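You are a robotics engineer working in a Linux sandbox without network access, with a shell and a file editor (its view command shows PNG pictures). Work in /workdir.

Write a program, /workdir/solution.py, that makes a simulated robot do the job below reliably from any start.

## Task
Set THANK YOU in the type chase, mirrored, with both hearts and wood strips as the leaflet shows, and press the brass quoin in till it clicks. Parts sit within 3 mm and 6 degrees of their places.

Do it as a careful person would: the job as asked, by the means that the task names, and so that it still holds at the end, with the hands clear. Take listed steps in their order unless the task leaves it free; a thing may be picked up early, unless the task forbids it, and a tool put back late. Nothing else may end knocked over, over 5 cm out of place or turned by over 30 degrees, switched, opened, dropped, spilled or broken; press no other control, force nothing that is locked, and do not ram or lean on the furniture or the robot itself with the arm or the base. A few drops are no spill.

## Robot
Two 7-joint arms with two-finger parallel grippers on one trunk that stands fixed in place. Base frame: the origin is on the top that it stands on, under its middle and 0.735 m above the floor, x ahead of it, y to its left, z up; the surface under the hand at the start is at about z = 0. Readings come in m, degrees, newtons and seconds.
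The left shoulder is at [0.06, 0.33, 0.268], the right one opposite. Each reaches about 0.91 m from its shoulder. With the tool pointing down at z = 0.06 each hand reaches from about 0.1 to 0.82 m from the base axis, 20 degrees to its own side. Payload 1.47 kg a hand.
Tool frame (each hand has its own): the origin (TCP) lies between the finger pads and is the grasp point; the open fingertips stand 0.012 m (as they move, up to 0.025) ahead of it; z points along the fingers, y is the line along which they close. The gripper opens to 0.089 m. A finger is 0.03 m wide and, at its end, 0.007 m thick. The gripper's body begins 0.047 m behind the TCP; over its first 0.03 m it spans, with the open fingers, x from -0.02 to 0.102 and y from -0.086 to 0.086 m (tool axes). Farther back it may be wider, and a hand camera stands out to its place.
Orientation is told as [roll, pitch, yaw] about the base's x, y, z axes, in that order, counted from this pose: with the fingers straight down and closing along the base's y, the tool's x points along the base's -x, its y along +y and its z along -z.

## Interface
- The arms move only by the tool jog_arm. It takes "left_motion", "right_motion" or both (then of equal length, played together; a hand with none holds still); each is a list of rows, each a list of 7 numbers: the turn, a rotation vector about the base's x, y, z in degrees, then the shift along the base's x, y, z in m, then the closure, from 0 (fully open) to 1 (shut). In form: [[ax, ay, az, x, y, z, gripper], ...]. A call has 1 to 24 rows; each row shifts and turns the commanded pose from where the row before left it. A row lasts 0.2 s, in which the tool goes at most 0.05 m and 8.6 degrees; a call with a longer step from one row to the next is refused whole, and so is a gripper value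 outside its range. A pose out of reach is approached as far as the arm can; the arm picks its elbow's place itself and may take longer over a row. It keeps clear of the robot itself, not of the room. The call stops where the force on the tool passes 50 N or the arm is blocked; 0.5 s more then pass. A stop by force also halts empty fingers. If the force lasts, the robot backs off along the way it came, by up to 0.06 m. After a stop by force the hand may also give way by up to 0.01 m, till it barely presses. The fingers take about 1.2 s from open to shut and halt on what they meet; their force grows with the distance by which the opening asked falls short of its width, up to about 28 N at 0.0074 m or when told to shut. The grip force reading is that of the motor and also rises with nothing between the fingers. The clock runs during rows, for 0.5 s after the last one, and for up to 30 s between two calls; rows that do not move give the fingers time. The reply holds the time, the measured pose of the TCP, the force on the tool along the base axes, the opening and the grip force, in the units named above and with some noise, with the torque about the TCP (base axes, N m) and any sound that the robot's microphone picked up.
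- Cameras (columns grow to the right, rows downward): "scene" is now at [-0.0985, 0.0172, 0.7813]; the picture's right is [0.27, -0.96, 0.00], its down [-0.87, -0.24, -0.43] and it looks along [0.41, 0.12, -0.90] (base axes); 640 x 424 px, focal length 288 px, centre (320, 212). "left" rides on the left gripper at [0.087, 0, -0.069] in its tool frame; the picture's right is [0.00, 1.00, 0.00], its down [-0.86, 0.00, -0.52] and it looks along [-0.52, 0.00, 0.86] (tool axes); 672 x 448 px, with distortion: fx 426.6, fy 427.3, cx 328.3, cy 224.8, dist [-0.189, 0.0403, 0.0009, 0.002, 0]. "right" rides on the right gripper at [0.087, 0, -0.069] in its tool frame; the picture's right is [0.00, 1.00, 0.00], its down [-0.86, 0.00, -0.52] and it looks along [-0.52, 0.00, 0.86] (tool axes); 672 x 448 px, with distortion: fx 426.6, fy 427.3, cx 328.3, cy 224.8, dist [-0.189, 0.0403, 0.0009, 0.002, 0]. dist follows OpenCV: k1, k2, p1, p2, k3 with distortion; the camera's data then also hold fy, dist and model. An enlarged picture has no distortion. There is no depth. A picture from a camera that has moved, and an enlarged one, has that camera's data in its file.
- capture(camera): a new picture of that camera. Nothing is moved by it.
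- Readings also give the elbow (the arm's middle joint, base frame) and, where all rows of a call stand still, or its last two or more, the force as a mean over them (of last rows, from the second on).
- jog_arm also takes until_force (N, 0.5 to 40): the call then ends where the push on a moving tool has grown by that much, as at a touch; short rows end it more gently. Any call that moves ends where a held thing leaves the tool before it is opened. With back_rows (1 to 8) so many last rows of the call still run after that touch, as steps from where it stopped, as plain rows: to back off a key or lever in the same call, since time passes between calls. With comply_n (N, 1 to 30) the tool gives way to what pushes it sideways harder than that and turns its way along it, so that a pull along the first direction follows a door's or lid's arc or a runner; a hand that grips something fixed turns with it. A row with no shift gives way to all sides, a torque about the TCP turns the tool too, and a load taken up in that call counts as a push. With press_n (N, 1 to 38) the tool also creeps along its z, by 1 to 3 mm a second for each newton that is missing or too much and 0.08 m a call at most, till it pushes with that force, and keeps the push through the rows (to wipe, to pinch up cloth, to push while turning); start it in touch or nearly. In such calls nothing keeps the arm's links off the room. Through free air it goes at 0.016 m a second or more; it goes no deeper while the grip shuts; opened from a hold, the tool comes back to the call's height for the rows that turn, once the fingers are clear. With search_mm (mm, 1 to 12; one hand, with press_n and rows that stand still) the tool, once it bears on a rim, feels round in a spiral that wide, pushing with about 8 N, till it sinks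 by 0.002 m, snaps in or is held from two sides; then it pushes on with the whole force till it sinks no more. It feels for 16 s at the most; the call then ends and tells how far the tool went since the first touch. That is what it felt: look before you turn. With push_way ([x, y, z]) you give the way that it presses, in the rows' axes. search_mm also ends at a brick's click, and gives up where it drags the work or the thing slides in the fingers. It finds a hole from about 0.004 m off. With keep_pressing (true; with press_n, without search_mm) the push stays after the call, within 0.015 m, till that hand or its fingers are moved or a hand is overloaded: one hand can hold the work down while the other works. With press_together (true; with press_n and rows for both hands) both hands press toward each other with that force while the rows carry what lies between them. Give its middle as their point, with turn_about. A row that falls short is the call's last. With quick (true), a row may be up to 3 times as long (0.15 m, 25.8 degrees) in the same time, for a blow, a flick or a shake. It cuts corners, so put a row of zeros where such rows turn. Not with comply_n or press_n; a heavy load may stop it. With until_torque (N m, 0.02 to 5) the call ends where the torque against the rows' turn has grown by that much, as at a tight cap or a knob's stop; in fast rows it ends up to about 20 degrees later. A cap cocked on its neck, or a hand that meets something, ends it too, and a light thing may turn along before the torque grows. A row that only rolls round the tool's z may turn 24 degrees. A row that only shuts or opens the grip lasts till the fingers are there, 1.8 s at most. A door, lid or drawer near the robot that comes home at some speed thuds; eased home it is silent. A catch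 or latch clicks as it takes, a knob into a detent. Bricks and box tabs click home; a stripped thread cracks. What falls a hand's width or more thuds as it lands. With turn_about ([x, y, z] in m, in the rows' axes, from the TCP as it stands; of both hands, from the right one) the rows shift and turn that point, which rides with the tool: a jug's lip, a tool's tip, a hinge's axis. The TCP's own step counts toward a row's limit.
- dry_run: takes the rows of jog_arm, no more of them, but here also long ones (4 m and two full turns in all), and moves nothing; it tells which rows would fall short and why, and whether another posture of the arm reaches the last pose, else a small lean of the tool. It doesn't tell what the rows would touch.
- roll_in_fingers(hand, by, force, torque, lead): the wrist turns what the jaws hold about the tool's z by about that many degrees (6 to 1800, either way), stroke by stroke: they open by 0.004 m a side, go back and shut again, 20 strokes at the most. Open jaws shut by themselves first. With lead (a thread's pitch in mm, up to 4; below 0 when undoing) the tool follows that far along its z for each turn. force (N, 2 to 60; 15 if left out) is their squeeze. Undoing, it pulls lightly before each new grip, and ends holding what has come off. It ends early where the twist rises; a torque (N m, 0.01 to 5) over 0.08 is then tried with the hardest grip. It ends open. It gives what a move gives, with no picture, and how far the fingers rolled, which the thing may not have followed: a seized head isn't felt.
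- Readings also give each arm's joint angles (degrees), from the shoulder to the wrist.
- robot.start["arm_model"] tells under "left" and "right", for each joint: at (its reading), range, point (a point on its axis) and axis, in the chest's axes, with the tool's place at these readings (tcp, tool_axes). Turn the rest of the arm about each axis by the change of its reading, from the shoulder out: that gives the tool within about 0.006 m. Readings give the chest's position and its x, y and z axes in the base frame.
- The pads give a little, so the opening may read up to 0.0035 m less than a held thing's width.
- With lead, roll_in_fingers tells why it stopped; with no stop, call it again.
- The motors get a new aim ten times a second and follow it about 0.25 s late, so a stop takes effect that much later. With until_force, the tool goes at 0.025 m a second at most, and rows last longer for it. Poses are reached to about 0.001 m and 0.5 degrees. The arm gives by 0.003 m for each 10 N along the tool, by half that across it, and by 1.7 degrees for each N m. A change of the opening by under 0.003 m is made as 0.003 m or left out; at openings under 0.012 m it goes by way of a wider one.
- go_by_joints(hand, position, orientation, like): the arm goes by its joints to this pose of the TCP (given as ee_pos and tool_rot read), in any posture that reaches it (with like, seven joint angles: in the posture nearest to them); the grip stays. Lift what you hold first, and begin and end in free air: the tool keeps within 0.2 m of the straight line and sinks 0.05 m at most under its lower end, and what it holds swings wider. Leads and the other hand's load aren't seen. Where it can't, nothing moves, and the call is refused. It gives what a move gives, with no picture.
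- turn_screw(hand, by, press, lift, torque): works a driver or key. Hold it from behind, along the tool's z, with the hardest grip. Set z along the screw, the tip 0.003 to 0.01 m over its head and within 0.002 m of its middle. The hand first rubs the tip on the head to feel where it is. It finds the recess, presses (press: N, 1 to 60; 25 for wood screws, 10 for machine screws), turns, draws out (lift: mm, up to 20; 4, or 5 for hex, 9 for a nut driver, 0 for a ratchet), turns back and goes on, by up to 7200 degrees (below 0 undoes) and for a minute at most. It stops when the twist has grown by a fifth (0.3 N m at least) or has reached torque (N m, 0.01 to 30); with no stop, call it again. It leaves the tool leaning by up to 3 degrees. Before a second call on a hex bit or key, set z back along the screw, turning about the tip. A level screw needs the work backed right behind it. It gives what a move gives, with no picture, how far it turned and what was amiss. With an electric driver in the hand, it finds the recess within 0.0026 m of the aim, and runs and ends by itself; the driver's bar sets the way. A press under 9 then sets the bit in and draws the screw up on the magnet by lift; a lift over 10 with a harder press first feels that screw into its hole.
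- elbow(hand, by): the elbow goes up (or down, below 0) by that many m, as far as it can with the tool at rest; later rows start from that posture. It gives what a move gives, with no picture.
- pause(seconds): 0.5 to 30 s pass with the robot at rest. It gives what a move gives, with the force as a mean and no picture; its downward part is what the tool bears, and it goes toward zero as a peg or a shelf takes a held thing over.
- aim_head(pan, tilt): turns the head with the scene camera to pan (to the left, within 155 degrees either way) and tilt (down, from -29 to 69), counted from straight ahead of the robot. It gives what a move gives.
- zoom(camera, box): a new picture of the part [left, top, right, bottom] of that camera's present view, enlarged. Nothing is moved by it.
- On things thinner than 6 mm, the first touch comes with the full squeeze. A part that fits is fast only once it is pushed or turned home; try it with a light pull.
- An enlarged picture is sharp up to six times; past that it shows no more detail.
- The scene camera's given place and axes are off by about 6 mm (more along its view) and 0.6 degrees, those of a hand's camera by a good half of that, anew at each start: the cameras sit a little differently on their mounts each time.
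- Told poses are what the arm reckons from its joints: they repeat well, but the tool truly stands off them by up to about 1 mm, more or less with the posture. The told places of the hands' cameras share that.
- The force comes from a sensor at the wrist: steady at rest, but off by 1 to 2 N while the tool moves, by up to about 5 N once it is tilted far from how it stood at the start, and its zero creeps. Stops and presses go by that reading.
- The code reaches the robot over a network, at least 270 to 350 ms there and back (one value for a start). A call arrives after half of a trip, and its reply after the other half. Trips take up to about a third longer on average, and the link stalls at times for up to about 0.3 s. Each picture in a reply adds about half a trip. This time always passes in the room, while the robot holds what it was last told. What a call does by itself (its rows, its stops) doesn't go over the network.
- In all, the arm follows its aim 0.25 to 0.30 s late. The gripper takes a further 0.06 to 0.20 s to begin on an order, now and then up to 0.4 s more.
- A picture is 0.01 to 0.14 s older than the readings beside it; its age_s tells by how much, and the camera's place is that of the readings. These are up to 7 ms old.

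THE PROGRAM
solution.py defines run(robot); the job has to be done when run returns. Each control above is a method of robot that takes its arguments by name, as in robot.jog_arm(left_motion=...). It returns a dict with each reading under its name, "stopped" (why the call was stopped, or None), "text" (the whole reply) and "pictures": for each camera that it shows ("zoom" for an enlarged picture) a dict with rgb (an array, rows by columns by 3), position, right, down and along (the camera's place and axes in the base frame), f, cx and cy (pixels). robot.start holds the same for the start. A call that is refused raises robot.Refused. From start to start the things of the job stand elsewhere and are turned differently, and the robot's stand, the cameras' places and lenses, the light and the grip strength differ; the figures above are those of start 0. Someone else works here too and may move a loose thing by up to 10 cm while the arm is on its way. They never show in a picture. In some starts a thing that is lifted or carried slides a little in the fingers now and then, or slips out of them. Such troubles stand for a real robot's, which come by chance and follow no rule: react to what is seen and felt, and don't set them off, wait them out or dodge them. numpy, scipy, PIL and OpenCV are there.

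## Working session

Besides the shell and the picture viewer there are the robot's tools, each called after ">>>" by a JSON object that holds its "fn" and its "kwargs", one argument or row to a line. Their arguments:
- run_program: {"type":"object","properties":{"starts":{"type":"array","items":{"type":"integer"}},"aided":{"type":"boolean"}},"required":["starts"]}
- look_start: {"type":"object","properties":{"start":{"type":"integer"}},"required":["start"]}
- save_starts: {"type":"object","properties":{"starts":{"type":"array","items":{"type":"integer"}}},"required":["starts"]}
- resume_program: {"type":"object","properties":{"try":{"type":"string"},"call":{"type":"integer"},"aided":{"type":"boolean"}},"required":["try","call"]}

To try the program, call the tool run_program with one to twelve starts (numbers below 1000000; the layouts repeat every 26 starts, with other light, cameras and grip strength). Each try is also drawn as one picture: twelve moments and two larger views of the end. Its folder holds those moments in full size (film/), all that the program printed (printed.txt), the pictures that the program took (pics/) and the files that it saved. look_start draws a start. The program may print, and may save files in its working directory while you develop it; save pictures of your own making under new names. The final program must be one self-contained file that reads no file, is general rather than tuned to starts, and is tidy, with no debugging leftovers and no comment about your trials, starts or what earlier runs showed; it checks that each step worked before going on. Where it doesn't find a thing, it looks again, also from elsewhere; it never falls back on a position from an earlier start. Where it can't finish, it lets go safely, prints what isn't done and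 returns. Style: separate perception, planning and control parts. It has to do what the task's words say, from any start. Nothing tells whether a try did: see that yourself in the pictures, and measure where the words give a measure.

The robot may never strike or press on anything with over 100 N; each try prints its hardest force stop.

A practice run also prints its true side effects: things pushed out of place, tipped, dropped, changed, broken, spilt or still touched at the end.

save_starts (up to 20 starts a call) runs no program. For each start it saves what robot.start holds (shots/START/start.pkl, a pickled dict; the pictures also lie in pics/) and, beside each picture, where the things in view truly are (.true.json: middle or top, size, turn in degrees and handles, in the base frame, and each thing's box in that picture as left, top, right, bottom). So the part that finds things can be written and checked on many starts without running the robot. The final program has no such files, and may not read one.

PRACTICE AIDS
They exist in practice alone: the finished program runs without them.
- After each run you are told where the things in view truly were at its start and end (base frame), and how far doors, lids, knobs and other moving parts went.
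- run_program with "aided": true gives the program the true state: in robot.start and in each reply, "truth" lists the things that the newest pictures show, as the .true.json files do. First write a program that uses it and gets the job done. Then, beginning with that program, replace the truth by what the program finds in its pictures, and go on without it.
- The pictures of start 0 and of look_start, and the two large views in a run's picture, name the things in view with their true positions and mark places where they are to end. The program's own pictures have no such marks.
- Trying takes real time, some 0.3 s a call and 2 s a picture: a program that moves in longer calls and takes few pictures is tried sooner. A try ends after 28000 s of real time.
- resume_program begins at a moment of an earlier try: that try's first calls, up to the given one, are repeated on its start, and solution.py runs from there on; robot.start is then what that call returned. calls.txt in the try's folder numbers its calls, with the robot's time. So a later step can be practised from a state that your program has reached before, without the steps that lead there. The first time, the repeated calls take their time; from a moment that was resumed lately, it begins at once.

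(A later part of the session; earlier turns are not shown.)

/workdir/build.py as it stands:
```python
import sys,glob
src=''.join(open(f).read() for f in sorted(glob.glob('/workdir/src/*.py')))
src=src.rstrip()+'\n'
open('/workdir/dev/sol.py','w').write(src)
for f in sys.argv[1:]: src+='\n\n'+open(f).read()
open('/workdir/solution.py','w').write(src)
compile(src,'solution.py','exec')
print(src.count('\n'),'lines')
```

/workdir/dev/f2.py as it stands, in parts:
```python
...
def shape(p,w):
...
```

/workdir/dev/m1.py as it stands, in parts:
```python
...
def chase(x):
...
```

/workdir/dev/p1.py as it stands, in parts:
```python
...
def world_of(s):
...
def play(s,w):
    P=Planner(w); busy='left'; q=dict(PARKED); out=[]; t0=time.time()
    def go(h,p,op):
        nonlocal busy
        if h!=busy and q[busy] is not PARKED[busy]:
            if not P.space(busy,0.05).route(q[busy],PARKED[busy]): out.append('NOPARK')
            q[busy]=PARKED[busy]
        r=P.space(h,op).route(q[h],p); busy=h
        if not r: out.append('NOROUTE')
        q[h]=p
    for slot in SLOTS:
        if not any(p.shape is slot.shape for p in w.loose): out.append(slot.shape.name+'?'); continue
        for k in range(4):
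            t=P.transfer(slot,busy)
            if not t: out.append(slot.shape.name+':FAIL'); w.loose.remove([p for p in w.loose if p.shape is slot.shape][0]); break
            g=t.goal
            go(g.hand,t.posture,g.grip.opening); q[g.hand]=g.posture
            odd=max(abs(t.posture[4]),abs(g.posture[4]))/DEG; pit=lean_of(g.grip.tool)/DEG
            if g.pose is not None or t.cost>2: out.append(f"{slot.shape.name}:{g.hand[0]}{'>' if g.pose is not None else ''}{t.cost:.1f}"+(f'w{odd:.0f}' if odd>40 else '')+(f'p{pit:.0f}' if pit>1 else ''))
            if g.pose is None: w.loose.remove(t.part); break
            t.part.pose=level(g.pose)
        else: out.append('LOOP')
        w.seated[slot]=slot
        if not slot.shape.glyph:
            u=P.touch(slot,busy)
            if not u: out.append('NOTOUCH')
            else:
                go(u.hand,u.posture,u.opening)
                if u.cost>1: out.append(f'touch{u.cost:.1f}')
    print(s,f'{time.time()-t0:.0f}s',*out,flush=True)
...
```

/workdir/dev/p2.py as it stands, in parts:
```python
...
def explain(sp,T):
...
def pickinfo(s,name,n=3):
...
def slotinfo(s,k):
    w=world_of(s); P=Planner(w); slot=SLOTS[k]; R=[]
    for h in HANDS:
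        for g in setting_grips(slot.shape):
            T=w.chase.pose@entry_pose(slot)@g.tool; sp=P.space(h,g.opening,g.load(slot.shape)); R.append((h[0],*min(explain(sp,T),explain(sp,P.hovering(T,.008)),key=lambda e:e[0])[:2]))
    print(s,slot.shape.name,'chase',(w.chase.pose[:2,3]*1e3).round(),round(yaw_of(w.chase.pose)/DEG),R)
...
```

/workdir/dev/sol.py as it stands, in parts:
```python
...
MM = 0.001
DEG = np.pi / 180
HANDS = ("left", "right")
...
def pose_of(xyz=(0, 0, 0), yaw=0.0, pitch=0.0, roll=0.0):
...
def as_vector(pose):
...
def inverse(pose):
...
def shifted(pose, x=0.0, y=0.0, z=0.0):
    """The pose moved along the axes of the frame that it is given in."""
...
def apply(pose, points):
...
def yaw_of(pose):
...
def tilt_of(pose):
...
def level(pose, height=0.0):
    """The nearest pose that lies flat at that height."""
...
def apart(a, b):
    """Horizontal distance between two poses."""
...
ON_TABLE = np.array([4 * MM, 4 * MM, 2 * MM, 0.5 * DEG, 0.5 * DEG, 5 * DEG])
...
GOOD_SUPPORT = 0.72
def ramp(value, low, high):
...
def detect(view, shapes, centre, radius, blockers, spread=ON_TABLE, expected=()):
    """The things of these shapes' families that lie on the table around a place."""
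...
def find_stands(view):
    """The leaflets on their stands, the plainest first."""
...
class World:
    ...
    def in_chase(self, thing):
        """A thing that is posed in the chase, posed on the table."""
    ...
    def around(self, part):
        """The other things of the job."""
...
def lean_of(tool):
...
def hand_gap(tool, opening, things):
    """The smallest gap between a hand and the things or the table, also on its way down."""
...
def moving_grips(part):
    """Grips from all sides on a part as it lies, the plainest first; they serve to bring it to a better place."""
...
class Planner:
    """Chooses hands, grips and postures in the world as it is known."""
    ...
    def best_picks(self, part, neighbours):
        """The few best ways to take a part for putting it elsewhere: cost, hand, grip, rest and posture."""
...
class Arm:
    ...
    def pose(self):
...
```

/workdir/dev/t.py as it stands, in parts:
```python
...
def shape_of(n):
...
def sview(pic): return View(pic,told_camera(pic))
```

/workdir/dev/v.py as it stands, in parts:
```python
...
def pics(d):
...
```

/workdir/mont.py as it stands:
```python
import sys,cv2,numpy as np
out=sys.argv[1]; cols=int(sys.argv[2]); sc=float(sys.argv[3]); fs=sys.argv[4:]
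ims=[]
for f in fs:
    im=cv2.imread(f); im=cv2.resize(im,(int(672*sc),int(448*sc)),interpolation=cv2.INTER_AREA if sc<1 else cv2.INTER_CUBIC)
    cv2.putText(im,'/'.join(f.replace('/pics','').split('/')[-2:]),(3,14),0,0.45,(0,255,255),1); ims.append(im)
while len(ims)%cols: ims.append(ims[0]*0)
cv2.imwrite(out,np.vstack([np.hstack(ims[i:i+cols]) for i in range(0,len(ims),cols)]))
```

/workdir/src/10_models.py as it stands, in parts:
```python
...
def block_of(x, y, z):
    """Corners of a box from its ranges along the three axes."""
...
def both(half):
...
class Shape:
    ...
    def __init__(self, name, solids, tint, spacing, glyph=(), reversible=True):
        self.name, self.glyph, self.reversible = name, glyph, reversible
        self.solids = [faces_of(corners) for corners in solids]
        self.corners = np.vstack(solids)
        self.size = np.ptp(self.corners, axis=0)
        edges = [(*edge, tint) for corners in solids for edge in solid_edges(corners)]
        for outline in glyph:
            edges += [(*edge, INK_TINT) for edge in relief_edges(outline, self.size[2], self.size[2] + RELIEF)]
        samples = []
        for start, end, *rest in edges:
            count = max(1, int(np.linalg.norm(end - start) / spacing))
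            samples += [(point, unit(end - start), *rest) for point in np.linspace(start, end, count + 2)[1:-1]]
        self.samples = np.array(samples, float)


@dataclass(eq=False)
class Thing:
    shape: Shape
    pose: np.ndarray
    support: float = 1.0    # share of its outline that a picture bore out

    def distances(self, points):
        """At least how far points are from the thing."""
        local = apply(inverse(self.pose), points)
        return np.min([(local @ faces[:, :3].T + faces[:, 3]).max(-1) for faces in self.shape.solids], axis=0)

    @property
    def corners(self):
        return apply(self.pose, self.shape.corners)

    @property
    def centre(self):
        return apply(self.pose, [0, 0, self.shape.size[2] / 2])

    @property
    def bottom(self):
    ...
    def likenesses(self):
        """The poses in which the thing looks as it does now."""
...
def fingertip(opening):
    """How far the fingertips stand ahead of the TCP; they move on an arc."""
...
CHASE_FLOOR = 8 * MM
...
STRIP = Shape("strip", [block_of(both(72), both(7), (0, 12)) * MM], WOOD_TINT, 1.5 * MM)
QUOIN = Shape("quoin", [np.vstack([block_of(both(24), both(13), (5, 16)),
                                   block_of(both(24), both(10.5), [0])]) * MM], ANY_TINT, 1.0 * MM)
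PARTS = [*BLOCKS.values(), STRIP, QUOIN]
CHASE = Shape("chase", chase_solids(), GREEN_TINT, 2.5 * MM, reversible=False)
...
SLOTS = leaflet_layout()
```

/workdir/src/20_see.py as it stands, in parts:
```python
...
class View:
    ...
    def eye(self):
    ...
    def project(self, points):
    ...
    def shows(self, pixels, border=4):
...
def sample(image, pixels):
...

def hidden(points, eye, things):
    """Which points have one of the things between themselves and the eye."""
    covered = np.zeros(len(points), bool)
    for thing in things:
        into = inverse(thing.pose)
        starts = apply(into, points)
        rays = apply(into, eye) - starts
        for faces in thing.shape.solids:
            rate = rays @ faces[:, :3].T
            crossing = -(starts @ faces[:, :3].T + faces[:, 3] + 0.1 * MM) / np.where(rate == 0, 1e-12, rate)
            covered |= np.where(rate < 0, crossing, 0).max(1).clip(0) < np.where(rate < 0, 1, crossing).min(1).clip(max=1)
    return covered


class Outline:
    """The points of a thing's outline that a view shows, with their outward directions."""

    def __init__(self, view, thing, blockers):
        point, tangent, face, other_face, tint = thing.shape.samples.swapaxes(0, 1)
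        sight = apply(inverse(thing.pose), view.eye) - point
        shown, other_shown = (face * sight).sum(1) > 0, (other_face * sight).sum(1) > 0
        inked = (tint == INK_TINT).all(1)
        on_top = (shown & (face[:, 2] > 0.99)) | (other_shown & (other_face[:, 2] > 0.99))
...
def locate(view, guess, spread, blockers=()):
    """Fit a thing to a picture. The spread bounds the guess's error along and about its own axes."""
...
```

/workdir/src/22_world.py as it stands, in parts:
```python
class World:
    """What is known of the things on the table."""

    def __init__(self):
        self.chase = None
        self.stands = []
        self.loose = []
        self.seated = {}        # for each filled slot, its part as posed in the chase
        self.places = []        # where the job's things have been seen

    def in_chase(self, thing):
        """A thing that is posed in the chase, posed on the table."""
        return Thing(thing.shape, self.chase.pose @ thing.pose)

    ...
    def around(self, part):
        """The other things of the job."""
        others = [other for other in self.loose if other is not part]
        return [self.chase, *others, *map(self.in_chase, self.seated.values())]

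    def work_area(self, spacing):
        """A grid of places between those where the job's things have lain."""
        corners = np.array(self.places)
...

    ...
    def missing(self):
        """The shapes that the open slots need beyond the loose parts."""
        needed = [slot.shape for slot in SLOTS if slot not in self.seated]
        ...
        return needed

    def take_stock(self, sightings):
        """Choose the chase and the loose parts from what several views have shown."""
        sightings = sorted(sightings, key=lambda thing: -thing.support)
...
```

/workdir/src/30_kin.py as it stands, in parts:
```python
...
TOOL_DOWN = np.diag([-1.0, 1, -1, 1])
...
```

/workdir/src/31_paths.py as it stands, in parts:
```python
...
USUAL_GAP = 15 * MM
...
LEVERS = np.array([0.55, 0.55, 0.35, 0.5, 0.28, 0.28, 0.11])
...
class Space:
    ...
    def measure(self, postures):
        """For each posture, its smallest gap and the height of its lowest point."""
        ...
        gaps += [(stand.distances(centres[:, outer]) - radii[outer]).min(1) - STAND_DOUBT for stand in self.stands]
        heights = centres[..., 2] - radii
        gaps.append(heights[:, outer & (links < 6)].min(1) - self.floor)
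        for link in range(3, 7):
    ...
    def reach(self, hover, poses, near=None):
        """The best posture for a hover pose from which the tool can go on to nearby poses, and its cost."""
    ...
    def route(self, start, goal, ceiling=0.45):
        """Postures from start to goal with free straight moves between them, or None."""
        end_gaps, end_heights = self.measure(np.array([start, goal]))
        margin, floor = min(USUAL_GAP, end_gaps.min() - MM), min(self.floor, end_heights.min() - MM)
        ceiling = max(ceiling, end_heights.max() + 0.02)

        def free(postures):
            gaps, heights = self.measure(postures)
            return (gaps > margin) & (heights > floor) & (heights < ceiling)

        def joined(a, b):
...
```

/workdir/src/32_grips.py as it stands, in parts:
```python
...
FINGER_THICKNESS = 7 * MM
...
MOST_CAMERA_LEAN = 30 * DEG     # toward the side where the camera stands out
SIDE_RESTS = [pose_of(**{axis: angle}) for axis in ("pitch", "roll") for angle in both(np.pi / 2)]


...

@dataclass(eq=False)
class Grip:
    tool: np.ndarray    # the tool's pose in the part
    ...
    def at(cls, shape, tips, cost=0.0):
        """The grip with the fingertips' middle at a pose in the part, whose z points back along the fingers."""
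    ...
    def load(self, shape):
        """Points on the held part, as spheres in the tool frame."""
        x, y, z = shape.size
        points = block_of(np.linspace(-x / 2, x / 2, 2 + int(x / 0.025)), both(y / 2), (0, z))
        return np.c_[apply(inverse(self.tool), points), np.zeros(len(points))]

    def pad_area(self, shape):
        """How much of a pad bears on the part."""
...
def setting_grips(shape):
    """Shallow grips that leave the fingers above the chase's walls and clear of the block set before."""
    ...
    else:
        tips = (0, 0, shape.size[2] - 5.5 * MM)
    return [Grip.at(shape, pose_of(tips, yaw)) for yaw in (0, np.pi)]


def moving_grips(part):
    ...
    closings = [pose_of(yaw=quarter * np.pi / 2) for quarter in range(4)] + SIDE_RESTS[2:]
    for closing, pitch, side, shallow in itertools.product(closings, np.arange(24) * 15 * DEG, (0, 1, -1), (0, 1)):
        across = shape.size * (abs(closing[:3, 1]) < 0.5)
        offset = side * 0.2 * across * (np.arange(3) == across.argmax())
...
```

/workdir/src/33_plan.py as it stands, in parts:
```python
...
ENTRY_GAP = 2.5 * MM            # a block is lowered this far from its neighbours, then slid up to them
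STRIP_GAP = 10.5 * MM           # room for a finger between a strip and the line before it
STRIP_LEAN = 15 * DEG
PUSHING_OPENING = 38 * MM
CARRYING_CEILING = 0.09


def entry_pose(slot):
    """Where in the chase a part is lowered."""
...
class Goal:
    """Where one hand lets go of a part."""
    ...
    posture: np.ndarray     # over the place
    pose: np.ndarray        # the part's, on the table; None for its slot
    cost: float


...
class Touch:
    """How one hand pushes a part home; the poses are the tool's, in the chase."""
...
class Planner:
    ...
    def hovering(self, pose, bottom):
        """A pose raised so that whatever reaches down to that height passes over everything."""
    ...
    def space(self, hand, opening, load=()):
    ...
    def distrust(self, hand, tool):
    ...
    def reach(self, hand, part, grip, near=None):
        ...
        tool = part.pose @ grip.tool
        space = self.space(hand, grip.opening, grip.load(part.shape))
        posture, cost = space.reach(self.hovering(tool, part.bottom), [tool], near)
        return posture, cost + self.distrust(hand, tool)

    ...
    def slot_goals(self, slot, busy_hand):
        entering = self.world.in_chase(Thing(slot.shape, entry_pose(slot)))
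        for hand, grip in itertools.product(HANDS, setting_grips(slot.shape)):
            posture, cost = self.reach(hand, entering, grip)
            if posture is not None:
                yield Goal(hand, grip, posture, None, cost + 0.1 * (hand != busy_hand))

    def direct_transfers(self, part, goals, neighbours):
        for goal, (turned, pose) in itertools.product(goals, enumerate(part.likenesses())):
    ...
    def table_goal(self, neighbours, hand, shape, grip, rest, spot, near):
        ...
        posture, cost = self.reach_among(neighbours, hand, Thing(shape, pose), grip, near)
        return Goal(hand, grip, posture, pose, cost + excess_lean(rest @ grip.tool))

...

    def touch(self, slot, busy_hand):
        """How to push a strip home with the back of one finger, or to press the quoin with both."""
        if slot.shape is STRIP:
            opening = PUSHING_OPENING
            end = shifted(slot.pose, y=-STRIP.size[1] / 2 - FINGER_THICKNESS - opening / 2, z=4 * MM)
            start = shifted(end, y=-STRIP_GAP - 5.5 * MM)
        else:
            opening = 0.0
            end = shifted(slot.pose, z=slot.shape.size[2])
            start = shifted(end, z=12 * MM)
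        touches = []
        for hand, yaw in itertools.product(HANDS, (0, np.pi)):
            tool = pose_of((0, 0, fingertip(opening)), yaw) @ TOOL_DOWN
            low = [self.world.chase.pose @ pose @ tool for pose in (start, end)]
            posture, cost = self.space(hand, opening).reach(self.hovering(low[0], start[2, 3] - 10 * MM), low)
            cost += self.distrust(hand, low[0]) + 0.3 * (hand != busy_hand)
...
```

```bash
cd /workdir && python3 - <<'EOF'
p='src/31_paths.py'; s=open(p).read()
s=s.replace("heights = centres[..., 2] - radii\n","heights = centres[..., 2] - radii.clip(0)\n")
s=s.replace('''        end_gaps, end_heights = self.measure(np.array([start, goal]))
        margin, floor = min(USUAL_GAP, end_gaps.min() - MM), min(self.floor, end_heights.min() - MM)
        ceiling = max(ceiling, end_heights.max() + 0.02)

        def free(postures):
            gaps, heights = self.measure(postures)
            return (gaps > margin) & (heights > floor) & (heights < ceiling)
''','''        ends = np.array([start, goal])
        end_gaps, end_heights = self.measure(ends)
        ceiling = max(ceiling, end_heights.max() + 0.02)

        def free(postures):
            """Close to a tight end, a posture may be as tight as that."""
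            gaps, heights = self.measure(postures)
            growth = 0.1 * (cdist(postures * LEVERS, ends * LEVERS) - 0.05).clip(0) - MM
            return ((gaps > (end_gaps + growth).min(1).clip(max=USUAL_GAP)) & (heights < ceiling)
                    & (heights > (end_heights + growth).min(1).clip(max=self.floor)))
''')
open(p,'w').write(s)

p='src/32_grips.py'; s=open(p).read()
s=s.replace('''        """Points on the held part, as spheres in the tool frame."""''','''        """The held part as spheres in the tool frame. They are undersized, as it needs less room than the hand."""''')
s=s.replace("np.zeros(len(points))]\n\n    def pad_area","np.full(len(points), -10 * MM)]\n\n    def pad_area")
s=s.replace('''        tips = (0, 0, shape.size[2] - 5.5 * MM)
    return [Grip.at(shape, pose_of(tips, yaw)) for yaw in (0, np.pi)]
''','''        tips = (0, 0, shape.size[2] - 5.5 * MM)
    quarters = range(4) if shape is QUOIN else (0, 2)
    return [Grip.at(shape, pose_of(tips, quarter * np.pi / 2), 0.3 * (quarter % 2)) for quarter in quarters]
''')
open(p,'w').write(s)

p='src/33_plan.py'; s=open(p).read()
a=s.index('def entry_pose'); b=s.index('@dataclass(eq=False)\nclass Goal')
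s=s[:a]+'''def entry_poses(slot):
    """Where in the chase a part may be lowered to, the best first."""
    if slot.shape is STRIP:
        apart_from_line, edge = shifted(slot.pose, y=-STRIP_GAP), pose_of((0, -STRIP.size[1] / 2, 0))
        return [apart_from_line @ edge @ pose_of(roll=STRIP_LEAN) @ inverse(edge), shifted(apart_from_line, z=6.5 * MM)]
    return [slot.pose if slot.shape is QUOIN else shifted(slot.pose, -ENTRY_GAP, -ENTRY_GAP)]


def pushing_poses(shape):
    """Openings and poses of the fingertips, in a part, for pushing it home; the best first.

    A strip is pushed with the back of one finger, the quoin is pressed with the ends of both.
    """
    if shape is QUOIN:
        return [(0.0, pose_of((0, 0, QUOIN.size[2]), yaw)) for yaw in (0, np.pi / 2)]
    return [(opening, pose_of((0, -STRIP.size[1] / 2, height), roll=-lean) @ pose_of((0, -FINGER_THICKNESS - opening / 2, 0)))
            for opening, height, lean in ((38 * MM, 4 * MM, 0), (0.0, 7.5 * MM, 20 * DEG))]


'''+s[b:]
s=s.replace("PUSHING_OPENING = 38 * MM\n","")
s=s.replace('''    pose: np.ndarray        # the part's, on the table; None for its slot
    cost: float
''','''    pose: np.ndarray        # the part's; in the chase if there is a slot
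    slot: Thing
    cost: float
''')
s=s.replace('''        entering = self.world.in_chase(Thing(slot.shape, entry_pose(slot)))
        for hand, grip in itertools.product(HANDS, setting_grips(slot.shape)):
            posture, cost = self.reach(hand, entering, grip)
            if posture is not None:
                yield Goal(hand, grip, posture, None, cost + 0.1 * (hand != busy_hand))
''','''        for hand, grip in itertools.product(HANDS, setting_grips(slot.shape)):
            for rank, entry in enumerate(entry_poses(slot)):
                posture, cost = self.reach(hand, self.world.in_chase(Thing(slot.shape, entry)), grip)
                if posture is not None:
                    yield Goal(hand, grip, posture, entry, slot, cost + grip.cost + 0.5 * rank + 0.1 * (hand != busy_hand))
''')
s=s.replace("return Goal(hand, grip, posture, pose, cost + excess","return Goal(hand, grip, posture, pose, None, cost + excess")
a=s.index('    def touch(')
s=s[:a]+'''    def touch(self, slot, busy_hand):
        """The best way to push the part in a slot home."""
        back = (0, 0, 12 * MM) if slot.shape is QUOIN else (0, -STRIP_GAP - 5 * MM, 0)
        touches = []
        for hand, yaw, (rank, (opening, tips)) in itertools.product(HANDS, (0, np.pi), enumerate(pushing_poses(slot.shape))):
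            end = slot.pose @ tips @ pose_of((0, 0, fingertip(opening)), yaw) @ TOOL_DOWN
            start = shifted(end, *back)
            low = [self.world.chase.pose @ pose for pose in (start, end)]
            posture, cost = self.space(hand, opening).reach(self.hovering(low[0], (slot.pose @ tips)[2, 3] - 10 * MM), low)
            cost += self.distrust(hand, low[0]) + 0.4 * rank + 0.3 * (hand != busy_hand)
            touches.append(Touch(hand, posture, opening, start, end, cost))
        return min((t for t in touches if t.posture is not None), key=lambda t: t.cost, default=None)


'''
open(p,'w').write(s)
EOF
python3 build.py; cd dev; sed -i 's/g.pose is not None/g.slot is None/g; s/if g.pose is None/if g.slot/' p1.py; sed -i 's/entry_pose(slot)/entry_poses(slot)[-1]/' p2.py
export OMP_NUM_THREADS=1; (python3 p1.py 1 3 4 7 10 13 > /tmp/a.txt &  python3 p1.py 17 18 19 21 24 25 > /tmp/b.txt; wait); sort -n /tmp/a.txt /tmp/b.txt
```

```text
1757 lines
1 34s T:r3.3 N:r>3.0p30 K:l>5.5p15 heart:r>4.0p30 heart:FAIL strip:r>2.4
3 13s H:r>3.9p30 heart:r>3.6p30
4 46s T:r>2.9p15 H:l>2.0 A:r>3.5p15 N:l>4.0p15 K:r>4.2 strip:l2.1 O:r>2.7 strip:r>5.2
7 22s T? H:r>1.7 A:l>3.4p30 K:l>7.4p45 Y:l>4.8p30
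10 42s T:r>3.9p45 N:l>2.9p30 K:r>3.4p15 O:r>4.5p30 heart:l2.1 strip:r>3.8p15 quoin:r>3.2p15
13 26s T:r>3.6p15 A:l>3.3p15 K? Y:l>4.8p30 heart:r>5.1p30 strip:l2.6
17 15s T:l>2.3p15 heart:r>3.6p15 strip:FAIL
18 9s T:l3.6w44 K:l>6.0p30
19 16s T:l>3.7p15 Y:l>6.4w81p45 U:l>4.5p30 strip:l2.8 quoin?
21 11s T:r>7.8p30 T:l>2.3 K?
24 18s N:r>3.4p15 strip:l2.2 heart:r2.8w44 O:r>2.0 heart:r>1.8 strip:r>3.8 strip:l2.6 quoin:r>3.5
25 25s T:r>2.3 N:r>3.1p30 strip:l2.3 heart:l>2.8 O:r>2.7 U:r>2.1 strip:r>3.5 strip:l2.1 quoin:r>4.7p15
```

```bash
cd /workdir/dev && python3 - <<'EOF'
from p2 import *
pickinfo(1,'heart',4)
w=world_of(17); P=Planner(w)
print([(p.pose[:2,3]*1e3,yaw_of(p.pose)/DEG) for p in w.loose if p.shape is STRIP],[(s.pose[:2,3]*1e3,yaw_of(s.pose)/DEG) for s in w.stands])
for p in [p for p in w.loose if p.shape is STRIP]:
    R=[]
    for g in moving_grips(p):
        T=p.pose@g.tool; hg=hand_gap(T,g.opening,w.around(p))
        for h in HANDS:
            sp=P.space(h,g.opening); e=min(explain(sp,T),explain(sp,P.hovering(T,0)),key=lambda e:e[0])
            R.append((e[0],h[0],round(lean_of(T)/DEG),round(g.tool[0,3]*1e3),round(hg*1e3),e[1]))
    print(*sorted(R)[::-1][:4], len(P.best_picks(p,w.around(p))))
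EOF
```

```text
1 heart [ 119. -255.] 272 (2, 'r', 45, 26, 7, 'hand[22, -13, 43]-own-1') (2, 'r', 45, 26, 5, 'hand[28, -13, 46]-own-1') (2, 'r', 45, 26, 5, 'hand[22, -13, 40]-own-1') (2, 'r', 30, 26, 8, 'hand[-30, 13, 36]-own-1')
[(array([450., 381.]), np.float64(91.0)), (array([ 228., -108.]), np.float64(-121.0))] [(array([534.,  30.]), np.float64(-89.99999999999999)), (array([700., 356.]), np.float64(-179.99999999999997))]
(1, 'l', 45, 56, 5, 'hand[0, -20, -21]-stand1') (-1, 'r', 30, -45, 5, 'hand[0, 20, -110]-stand0') (-1, 'l', 45, 27, 5, 'hand[0, -20, -21]-stand1') (-1, 'l', 30, 45, 5, 'hand[0, 20, -21]-stand1') 0
(123, 'r', 0, 0, 8, 'L5-floor') (123, 'l', 0, 0, 8, 'L5-floor') (120, 'r', 0, 0, 5, 'L5-floor') (120, 'l', 0, 0, 5, 'L5-floor') 4
```

```bash
cd /workdir && python3 - <<'EOF'
p='src/33_plan.py'; s=open(p).read()
s=s.replace('''        space = self.space(hand, grip.opening, grip.load(part.shape))
        posture, cost = space.reach(self.hovering(tool, part.bottom), [tool], near)
''','''        posture, cost = self.space(hand, grip.opening).reach(self.hovering(tool, part.bottom), [tool], near)
''')
open(p,'w').write(s)
p='src/32_grips.py'; s=open(p).read()
s=s.replace('''    for closing, pitch, side, shallow in itertools.product(closings, np.arange(24) * 15 * DEG, (0, 1, -1), (0, 1)):
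''','''    sides = (0, 1, -1, 2, -2) if shape is STRIP else (0, 1, -1)
    for closing, pitch, side, shallow in itertools.product(closings, np.arange(24) * 15 * DEG, sides, (0, 1)):
''')
open(p,'w').write(s)
EOF
python3 build.py; cd dev; export OMP_NUM_THREADS=1; (python3 p1.py 1 > /tmp/a.txt &  python3 p1.py 17 > /tmp/b.txt; wait); sort -n /tmp/a.txt /tmp/b.txt; ls /workdir/runs/*start17/pics | head -30 | tr '\n' ' '
```

```text
1757 lines
1 28s T:r3.3 N:r>3.0p30 K:l>5.5p15 heart:r>4.0p30 heart:r>5.1p30 strip:r>2.4
17 13s T:l>2.3p15 heart:r>3.6p15 strip:FAIL
000_left.json 000_left.png 000_right.json 000_right.png 000_scene.json 000_scene.png 010_scene.json 010_scene.png 011_zoom.json 011_zoom.png 012_zoom.json 012_zoom.png 013_zoom.json 013_zoom.png 014_zoom.json 014_zoom.png 015_zoom.json 015_zoom.png 018_left.json 018_left.png 020_left.json 020_left.png 023_zoom.json 023_zoom.png 027_left.json 027_left.png 034_right.json 034_right.png 036_right.json 036_right.png 
```

```bash
cd /workdir && d=$(ls -d runs/*start17 | head -1); python3 mont.py pics/a.png 2 1.0 $d/pics/011_zoom.png $d/pics/018_left.png; cd dev; python3 - <<'EOF'
from p2 import *
from v import pics
w=world_of(17); P=Planner(w)
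p=[p for p in w.loose if p.shape is STRIP][0]; R=[]
for g in moving_grips(p):
    T=p.pose@g.tool; hg=hand_gap(T,g.opening,w.around(p))
    for h in HANDS:
        sp=P.space(h,g.opening); e=min(explain(sp,T),explain(sp,P.hovering(T,0)),key=lambda e:e[0])
        R.append((e[0],h[0],round(lean_of(T)/DEG),round(g.tool[0,3]*1e3),round(hg*1e3),e[1]))
print(*sorted(R)[::-1][:4])
d=sorted(glob.glob('/workdir/runs/*start17'))[0]
pp=[q for q in pics(d) if q['file'].startswith('011')][0]
print([(s.pose[:2,3]*1e3,round(yaw_of(s.pose)/DEG,1),round(s.support,2)) for s in find_stands(sview(pp))])
EOF
```

```text
(3, 'l', 15, 65, 5, 'hand[0, 20, -21]-stand1') (3, 'l', 15, 65, 5, 'hand[0, -20, -21]-stand1') (1, 'l', 45, 56, 5, 'hand[0, -20, -21]-stand1') (-1, 'r', 30, -45, 5, 'hand[0, 20, -110]-stand0')
[]
```

View /workdir/pics/a.png

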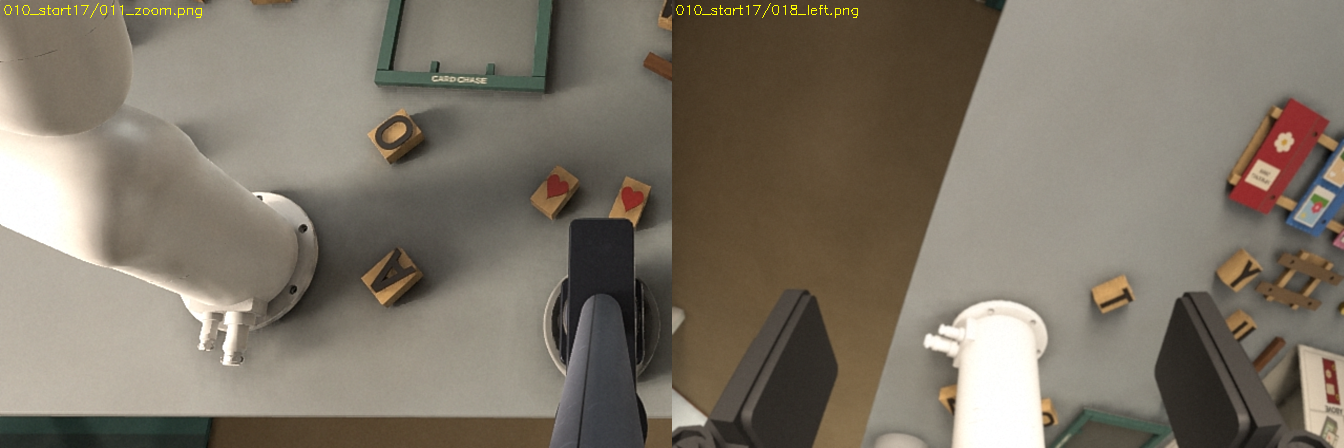

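```bash
cd /workdir && d=$(ls -d runs/*start17 | head -1); python3 mont.py pics/a.png 2 1.0 $d/pics/013_zoom.png $d/pics/015_zoom.png; cd dev; python3 - <<'EOF'
from p2 import *
from v import pics
d=sorted(glob.glob('/workdir/runs/*start17'))[0]
pp=[q for q in pics(d) if q['file'].startswith('015')][0]
print([(s.pose[:2,3]*1e3,round(yaw_of(s.pose)/DEG,1),round(s.support,2)) for s in find_stands(sview(pp))])
print([(t['name'],t['centre'],t['size'],t['yaw']) for t in json.load(open('truth17.json')) if not shape_of(t['name']) or 'leaf' in t['name']])
EOF
```

```text
[(array([537.9 ,  24.76]), np.float64(-90.0), np.float64(0.85)), (array([703.19, 345.3 ]), np.float64(179.5), np.float64(0.75))]
[('chipboard spacer', [0.395, 0.525, 0.011], [0.016, 0.12, 0.003], -90.0), ('spacer rest', [0.395, 0.548, 0.005], [0.08, 0.06, 0.009], -90.0), ('chipboard spacer', [0.395, 0.571, 0.011], [0.016, 0.12, 0.003], -90.0), ('album front cover', [0.247, 0.673, 0.011], [0.058, 0.12, 0.003], 180.0), ('type leaflet', [0.534, 0.03, 0.133], [0.42, 0.193, 0.265], -90.0)]
```

View /workdir/pics/a.png

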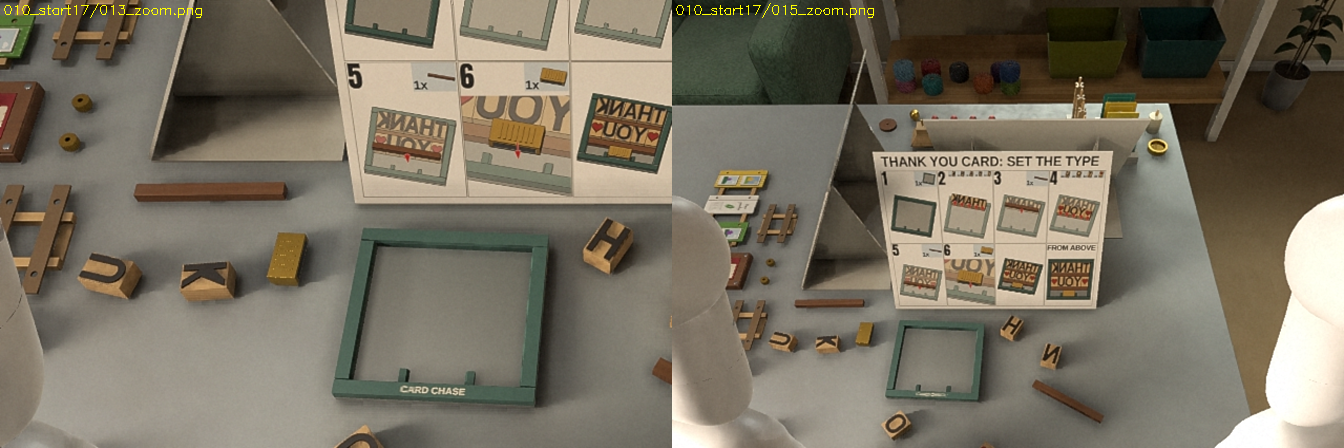

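```bash
cd /workdir && python3 - <<'EOF'
p='src/32_grips.py'; s=open(p).read()
s=s.replace("sides = (0, 1, -1, 2, -2) if","sides = (0, 1, -1, 1.5, -1.5, 2, -2) if")
open(p,'w').write(s)

p='src/20_see.py'; s=open(p).read()
a=s.index('def hidden('); b=s.index('class Outline')
s=s[:a]+'''def ray_lengths(starts, rays, thing):
    """After what share of its length each ray meets the thing; infinite where it misses."""
    into = inverse(thing.pose)
    starts, rays = apply(into, starts), rays @ into[:3, :3].T
    lengths = np.inf
    for faces in thing.shape.solids:
        rate = rays @ faces[:, :3].T
        crossing = -(starts @ faces[:, :3].T + faces[:, 3] + 0.1 * MM) / np.where(rate == 0, 1e-12, rate)
        enter, leave = np.where(rate < 0, crossing, 0).max(-1), np.where(rate < 0, np.inf, crossing).min(-1)
        lengths = np.minimum(lengths, np.where(enter < leave, enter, np.inf))
    return lengths


def hidden(points, eye, things):
    """Which points have one of the things between themselves and the eye."""
    covered = np.zeros(points.shape[:-1], bool)
    for thing in things:
        covered |= ray_lengths(points, eye - points, thing) < 1
    return covered


'''+s[b:]
open(p,'w').write(s)

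p='src/10_models.py'; s=open(p).read()
s=s.replace('''        self.samples = np.array(samples, float)

''','''        self.samples = np.array(samples, float)

    def inked(self, points):
        """Which points on the shape belong to its letter."""
        cell, half = 0.5 * MM, 50
        outlines = [(outline / cell + half).round().astype(np.int32) for outline in self.glyph]
        canvas = cv2.fillPoly(np.zeros((2 * half, 2 * half), np.uint8), outlines, 1)
        column, row = (points[:, :2] / cell + half).round().clip(0, 2 * half - 1).astype(int).T
        return (canvas[row, column] > 0) & (points[:, 2] > self.size[2] - cell)

    def skin(self, spacing):
        """Patches all over the shape's box: their middles, and their normals scaled to their areas."""
        counts = np.ceil(self.size / spacing)
        cell = self.size / counts
        ticks = [(np.arange(count) + 0.5) * step - size / 2 for count, step, size in zip(counts, cell, self.size)]
        middles, normals = [], []
        for axis, side in itertools.product(range(3), (1, -1)):
            face = block_of(*[[side * self.size[k] / 2] if k == axis else ticks[k] for k in range(3)])
            middles.append(face + [0, 0, self.size[2] / 2])
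            normals.append(np.tile(side * np.eye(3)[axis] * cell.prod() / cell[axis], (len(face), 1)))
        return np.vstack(middles), np.vstack(normals)

''',1)
open(p,'w').write(s)
EOF
cat > src/22_fallen.py <<'EOF'
# =============================================================================
# Perception: finding a part that has fallen
# =============================================================================

ANY_WAY = np.array([3 * MM, 3 * MM, 3 * MM, 6 * DEG, 6 * DEG, 6 * DEG])
SIDE_RESTS = [pose_of(**{axis: angle}) for axis in ("pitch", "roll") for angle in both(np.pi / 2)]
RESTS = [np.eye(4), *SIDE_RESTS, pose_of(roll=np.pi)]


def tones(rgb):
    """How well colours suit wood or brass, ink, and the table or the chase."""
    logs = np.log(rgb + 0.03)
    red, warmth, brightness = logs[..., 0] - logs[..., 1], logs[..., 0] - logs[..., 2], rgb[..., 1]
    crimson, green = ramp(red, 0.6, 0.8), ramp(-red, 0.04, 0.15)
    warm = ramp(warmth, 0.15, 0.3) * (1 - crimson) * ramp(brightness, 0.06, 0.14)
    ink = np.maximum(ramp(brightness, 0.6, 0.35) * (1 - green), crimson)
    cool = np.maximum(ramp(brightness, 0.15, 0.4), green) * (1 - crimson)
    return np.stack([warm, (1 - warm) * ink, (1 - warm) * cool], -1)


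class Clues:
    """What a view shows around a place that the known things do not explain, mapped onto the table."""

    CELL, HALF = 1.25 * MM, 150

    def __init__(self, view, centre, things, blockers):
        self.eye, self.origin = view.eye, centre[:2] - self.HALF * self.CELL
        ticks = np.arange(2 * self.HALF + 1) * self.CELL
        self.ground = np.stack([*np.meshgrid(self.origin[0] + ticks, self.origin[1] + ticks), np.zeros((len(ticks),) * 2)], -1)
        pixels, rays = view.project(self.ground), self.ground - view.eye
        seen = np.maximum(tones(sample(cv2.GaussianBlur(view.rgb, (0, 0), 1), pixels)), sample(view.glare, pixels)[..., None])
        self.depth, self.heights, expected = np.ones(rays.shape[:2]), np.zeros(rays.shape[:2]), np.full(rays.shape[:2], 2)
        for thing in things:
            lengths = ray_lengths(view.eye, rays, thing)
            nearer = lengths < self.depth
            self.depth[nearer] = lengths[nearer]
            met = apply(inverse(thing.pose), view.eye + lengths[nearer, None] * rays[nearer])
            expected[nearer] = thing.shape.inked(met) if thing.shape in PARTS else 2
            self.heights = np.maximum(self.heights, 1 - ray_lengths(self.ground + [0, 0, 1], np.array([0, 0, -1.0]), thing))
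            if thing.shape is CHASE:
                inside = (abs(apply(inverse(thing.pose), self.ground)[..., :2]) < CHASE.size[:2] / 2).all(-1)
                self.heights = np.maximum(self.heights, inside * CHASE_FLOOR)
        self.heights = cv2.erode(self.heights, np.ones((3, 3)))
        shown = view.shows(pixels) & ~hidden(self.ground, view.eye, blockers)
        self.gains = (seen[..., :2] - np.take_along_axis(seen, expected[..., None], -1)) * shown[..., None]

    def cells(self, places):
        column, row = np.moveaxis(((places - self.origin) / self.CELL).round().clip(0, 2 * self.HALF).astype(int), -1, 0)
        return row, column

    def likely_places(self, shape):
        """The middles of the largest unexplained patches."""
        side = int(np.sqrt(shape.size[0] * shape.size[1]) / self.CELL)
        density = cv2.blur(self.gains.max(-1).astype(np.float32), (side, side))
        density *= np.exp(-(np.linalg.norm(self.ground - self.ground[self.HALF, self.HALF], axis=-1) / 0.15) ** 2)
        places = []
        while len(places) < 2 and density.max() > 0.04:
            spot = self.ground[np.unravel_index(density.argmax(), density.shape)]
            places.append((spot + (self.eye - spot) * 0.02 / self.eye[2])[:2])
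            density[np.linalg.norm(self.ground - spot, axis=-1) < shape.size.max()] = 0
        return places

    def rate(self, shape, turns, places, spacing):
        """Lay a shape down in many ways; return the poses and how much of the picture each explains."""
        middles, normals = shape.skin(spacing)
        poses = np.tile(np.eye(4), (len(places), 1, 1))
        poses[:, :3, :3] = turns
        poses[:, :3, 3] = np.c_[places, np.zeros(len(places))] - turns[:, :, 2] * shape.size[2] / 2
        points = middles @ turns.swapaxes(1, 2) + poses[:, None, :3, 3]
        rise = (self.heights[self.cells(points[..., :2])] - points[..., 2]).max(1)
        poses[:, 2, 3] += rise
        rays = points + rise[:, None, None] * [0, 0, 1] - self.eye
        share = (-rays[..., 2] / self.eye[2]).clip(0.1)
        row, column = self.cells(self.eye[:2] + rays[..., :2] / share[..., None])
        areas = -((normals @ turns.swapaxes(1, 2)) * rays).sum(-1) / self.eye[2] / share ** 3
        areas *= (areas > 0) & (share < self.depth[row, column] + 0.01)
        return poses, (areas * self.gains[row, column, shape.inked(middles).astype(int)]).sum(1)

    def best_pose(self, shape, rest, place, random):
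        """The pose near a place that explains most with about that face down, and how much it explains."""
        count = 600
        turns = Rotation.from_rotvec(random.uniform(0, 2 * np.pi, (count, 1)) * [0, 0, 1]).as_matrix() @ rest[:3, :3]
        places, tilts = np.tile(place, (count, 1)), random.random((count, 1)) < 0.6
        for reach in (1, 0.6, 0.4, 0.25, 0.15, 0.08):
            steps = random.normal(size=(count, 5)) * reach * (np.arange(count) >= 20)[:, None]
            swings = steps[:, :3] * 20 * DEG * np.c_[tilts, tilts, np.ones(count)] * np.minimum(0.06 / shape.size.max(), 1) ** 0.5
            flips = Rotation.from_rotvec((random.random((count, 1)) < 0.15) * [0, 0, np.pi]).as_matrix()
            turns = Rotation.from_rotvec(swings).as_matrix() @ turns @ flips
            places = places + steps[:, 3:] * 0.2 * shape.size.max()
            poses, gains = self.rate(shape, turns, places, 3 * MM if reach < 0.5 and shape is not STRIP else 5 * MM)
            best = np.resize(np.argsort(-gains)[:20], count)
            turns, places, tilts = turns[best], places[best], tilts[best]
        return poses[best[0]], gains[best[0]]


def find_fallen(view, part, things, blockers):
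    """A part near where it was lost, whichever way it lies on the table or on the things. None if it is not seen."""
    shape, clues, random = part.shape, Clues(view, part.centre, things, blockers), np.random.default_rng(0)
    rests = [RESTS[0], RESTS[3]] if shape is STRIP else RESTS
    guesses = [clues.best_pose(shape, rest, place, random) for place in clues.likely_places(shape) for rest in rests]
    best, best_merit = None, 0.15 * shape.size[0] * shape.size[1]
    for pose, gain in guesses:
        found = locate(view, Thing(shape, pose), ANY_WAY, [*things, *blockers])
        if found.support > 0.5 and gain * found.support > best_merit:
            best, best_merit = found, gain * found.support
    return best


EOF
git mv src/22_world.py src/23_world.py 2>/dev/null || mv src/22_world.py src/23_world.py
python3 - <<'EOF'
p='/workdir/src/32_grips.py'; s=open(p).read()
s=s.replace('''SIDE_RESTS = [pose_of(**{axis: angle}) for axis in ("pitch", "roll") for angle in both(np.pi / 2)]
''','')
open(p,'w').write(s)
EOF
cat > src/23_world.py <<'EOF'
# =============================================================================
# Perception: what is known
# =============================================================================

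def settled(part):
    """A fitted part with its slight errors taken out if it lies flat on the table."""
    if part.shape is STRIP and tilt_of(part.pose) > 120 * DEG:
        part = Thing(STRIP, part.pose @ pose_of((0, 0, STRIP.size[2]), roll=np.pi), part.support)
    flat = abs(part.centre[2] - part.shape.size[2] / 2) < 4 * MM and tilt_of(part.pose) < 5 * DEG
    return Thing(part.shape, level(part.pose), part.support) if flat else part


def misplacement(slot, part):
    """How far the middle of a part is from its place in a slot, along each axis, and by what angle it is turned."""
    turn = min(np.linalg.norm(as_vector(pose)[3:]) for pose in part.likenesses())
    return part.centre - slot.centre, turn


class World:
    """What is known of the things on the table."""

    def __init__(self):
        self.chase = None
        self.stands = []
        self.loose = []
        self.seated = {}        # for each filled slot, its part as posed in the chase
        self.lost = []          # things that are not where they were last seen
        self.places = []        # where the job's things have been seen

    def in_chase(self, thing):
        """A thing that is posed in the chase, posed on the table."""
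        return Thing(thing.shape, self.chase.pose @ thing.pose)

    def over_chase(self, points):
        return abs(apply(inverse(self.chase.pose), points)[..., :2] / CHASE.size[:2]).max(-1) < 0.5

    def around(self, part):
        """The other things of the job."""
        others = [other for other in self.loose if other is not part and other not in self.lost]
        return [self.chase, *others, *map(self.in_chase, self.seated.values())]

    def work_area(self, spacing):
        """A grid of places between those where the job's things have lain."""
        corners = np.array(self.places)
        grid = np.stack(np.meshgrid(*map(np.arange, corners.min(0), corners.max(0), (spacing, spacing))), -1).reshape(-1, 2)
        sides = ConvexHull(corners).equations
        return grid[(grid @ sides[:, :2].T + sides[:, 2]).max(1) < 0]

    def lose(self, thing):
        if thing not in self.lost:
            self.lost.append(thing)

    def note(self, thing, pose):
        thing.pose = pose
        if thing in self.lost:
            self.lost.remove(thing)

    def note_chase(self, view, blockers):
        """Bring the chase up to date, and tell whether it was seen."""
        blockers = [*blockers, *self.stands, *self.around(None)[1:]]
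        found = [locate(view, self.chase, ON_TABLE * [2, 2, 1, 1, 1, 0.4], blockers)]
        if found[0].support < GOOD_SUPPORT:
            found = detect(view, [CHASE], self.chase.centre, 0.15, blockers)
        if found:
            self.note(self.chase, level(found[0].pose))
        return bool(found)

    def fit_seated(self, view, slot, blockers):
        """The part in a slot as a view shows it, posed in the chase."""
        others = [self.in_chase(part) for other, part in self.seated.items() if other is not slot]
        spread = [3 * MM, 3 * MM, 3 * MM, 3 * DEG, DEG if slot.shape is STRIP else 3 * DEG, 2 * DEG]
        part = locate(view, self.in_chase(self.seated[slot]), spread, [*blockers, self.chase, *others])
        return Thing(slot.shape, inverse(self.chase.pose) @ part.pose, part.support)

    def unseat(self, slot):
        """Count the part in a slot, and those after it, as loose again."""
        for later in [other for other in SLOTS[SLOTS.index(slot):] if other in self.seated]:
            self.loose.append(self.in_chase(self.seated.pop(later)))

    def note_loose(self, view, centre, blockers):
        """Bring the parts that lie flat on the table around a place up to date, and tell which were seen."""
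        expected = [part for part in self.loose if np.linalg.norm(part.centre - centre) < 0.1 and tilt_of(part.pose) < DEG]
        seen = []
        for found in map(settled, detect(view, PARTS, centre, 0.13, [*blockers, *self.stands], ON_TABLE * 1.5, expected)):
            alike = [part for part in self.loose if part.shape is found.shape and part not in seen]
            part = min(alike, key=lambda part: apart(part.pose, found.pose), default=None)
            if part and apart(part.pose, found.pose) < 0.2 and not self.over_chase(found.centre):
                self.note(part, min(found.likenesses(), key=lambda pose: abs(pose - part.pose).sum()))
                seen.append(part)
        return seen

    def note_part(self, view, part, blockers):
        """Bring one loose part up to date, however it lies, and tell whether it was seen."""
        if part in self.note_loose(view, part.centre, blockers):
            return True
        things, blockers = self.around(part), [*blockers, *self.stands]
        found = part not in self.lost and locate(view, part, ANY_WAY, [*things, *blockers])
        if not found or found.support < GOOD_SUPPORT:
            found = find_fallen(view, part, things, blockers)
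        if found:
            self.note(part, min(settled(found).likenesses(), key=lambda pose: abs(pose - part.pose).sum()))
        return bool(found)

    def missing(self):
        """The shapes that the open slots need beyond the loose parts."""
        needed = [slot.shape for slot in SLOTS if slot not in self.seated]
        for part in self.loose:
            needed.remove(part.shape)
        return needed

    def take_stock(self, sightings):
        """Choose the chase and the loose parts from what several views have shown."""
        sightings = sorted(sightings, key=lambda thing: -thing.support)
        chase = next((thing for thing in sightings if thing.shape is CHASE), self.chase)
        if not chase:
            return
        self.chase, self.loose, self.lost = Thing(CHASE, level(chase.pose)), [], []
        for part in sightings:
            if (part.shape in self.missing() and not self.over_chase(part.centre)
                    and all(apart(part.pose, other.pose) > 0.02 for other in self.loose)):
                self.loose.append(Thing(part.shape, level(part.pose), part.support))
        self.places += [thing.pose[:2, 3] for thing in [self.chase, *self.loose]]


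EOF
```

```text
(no output)
```

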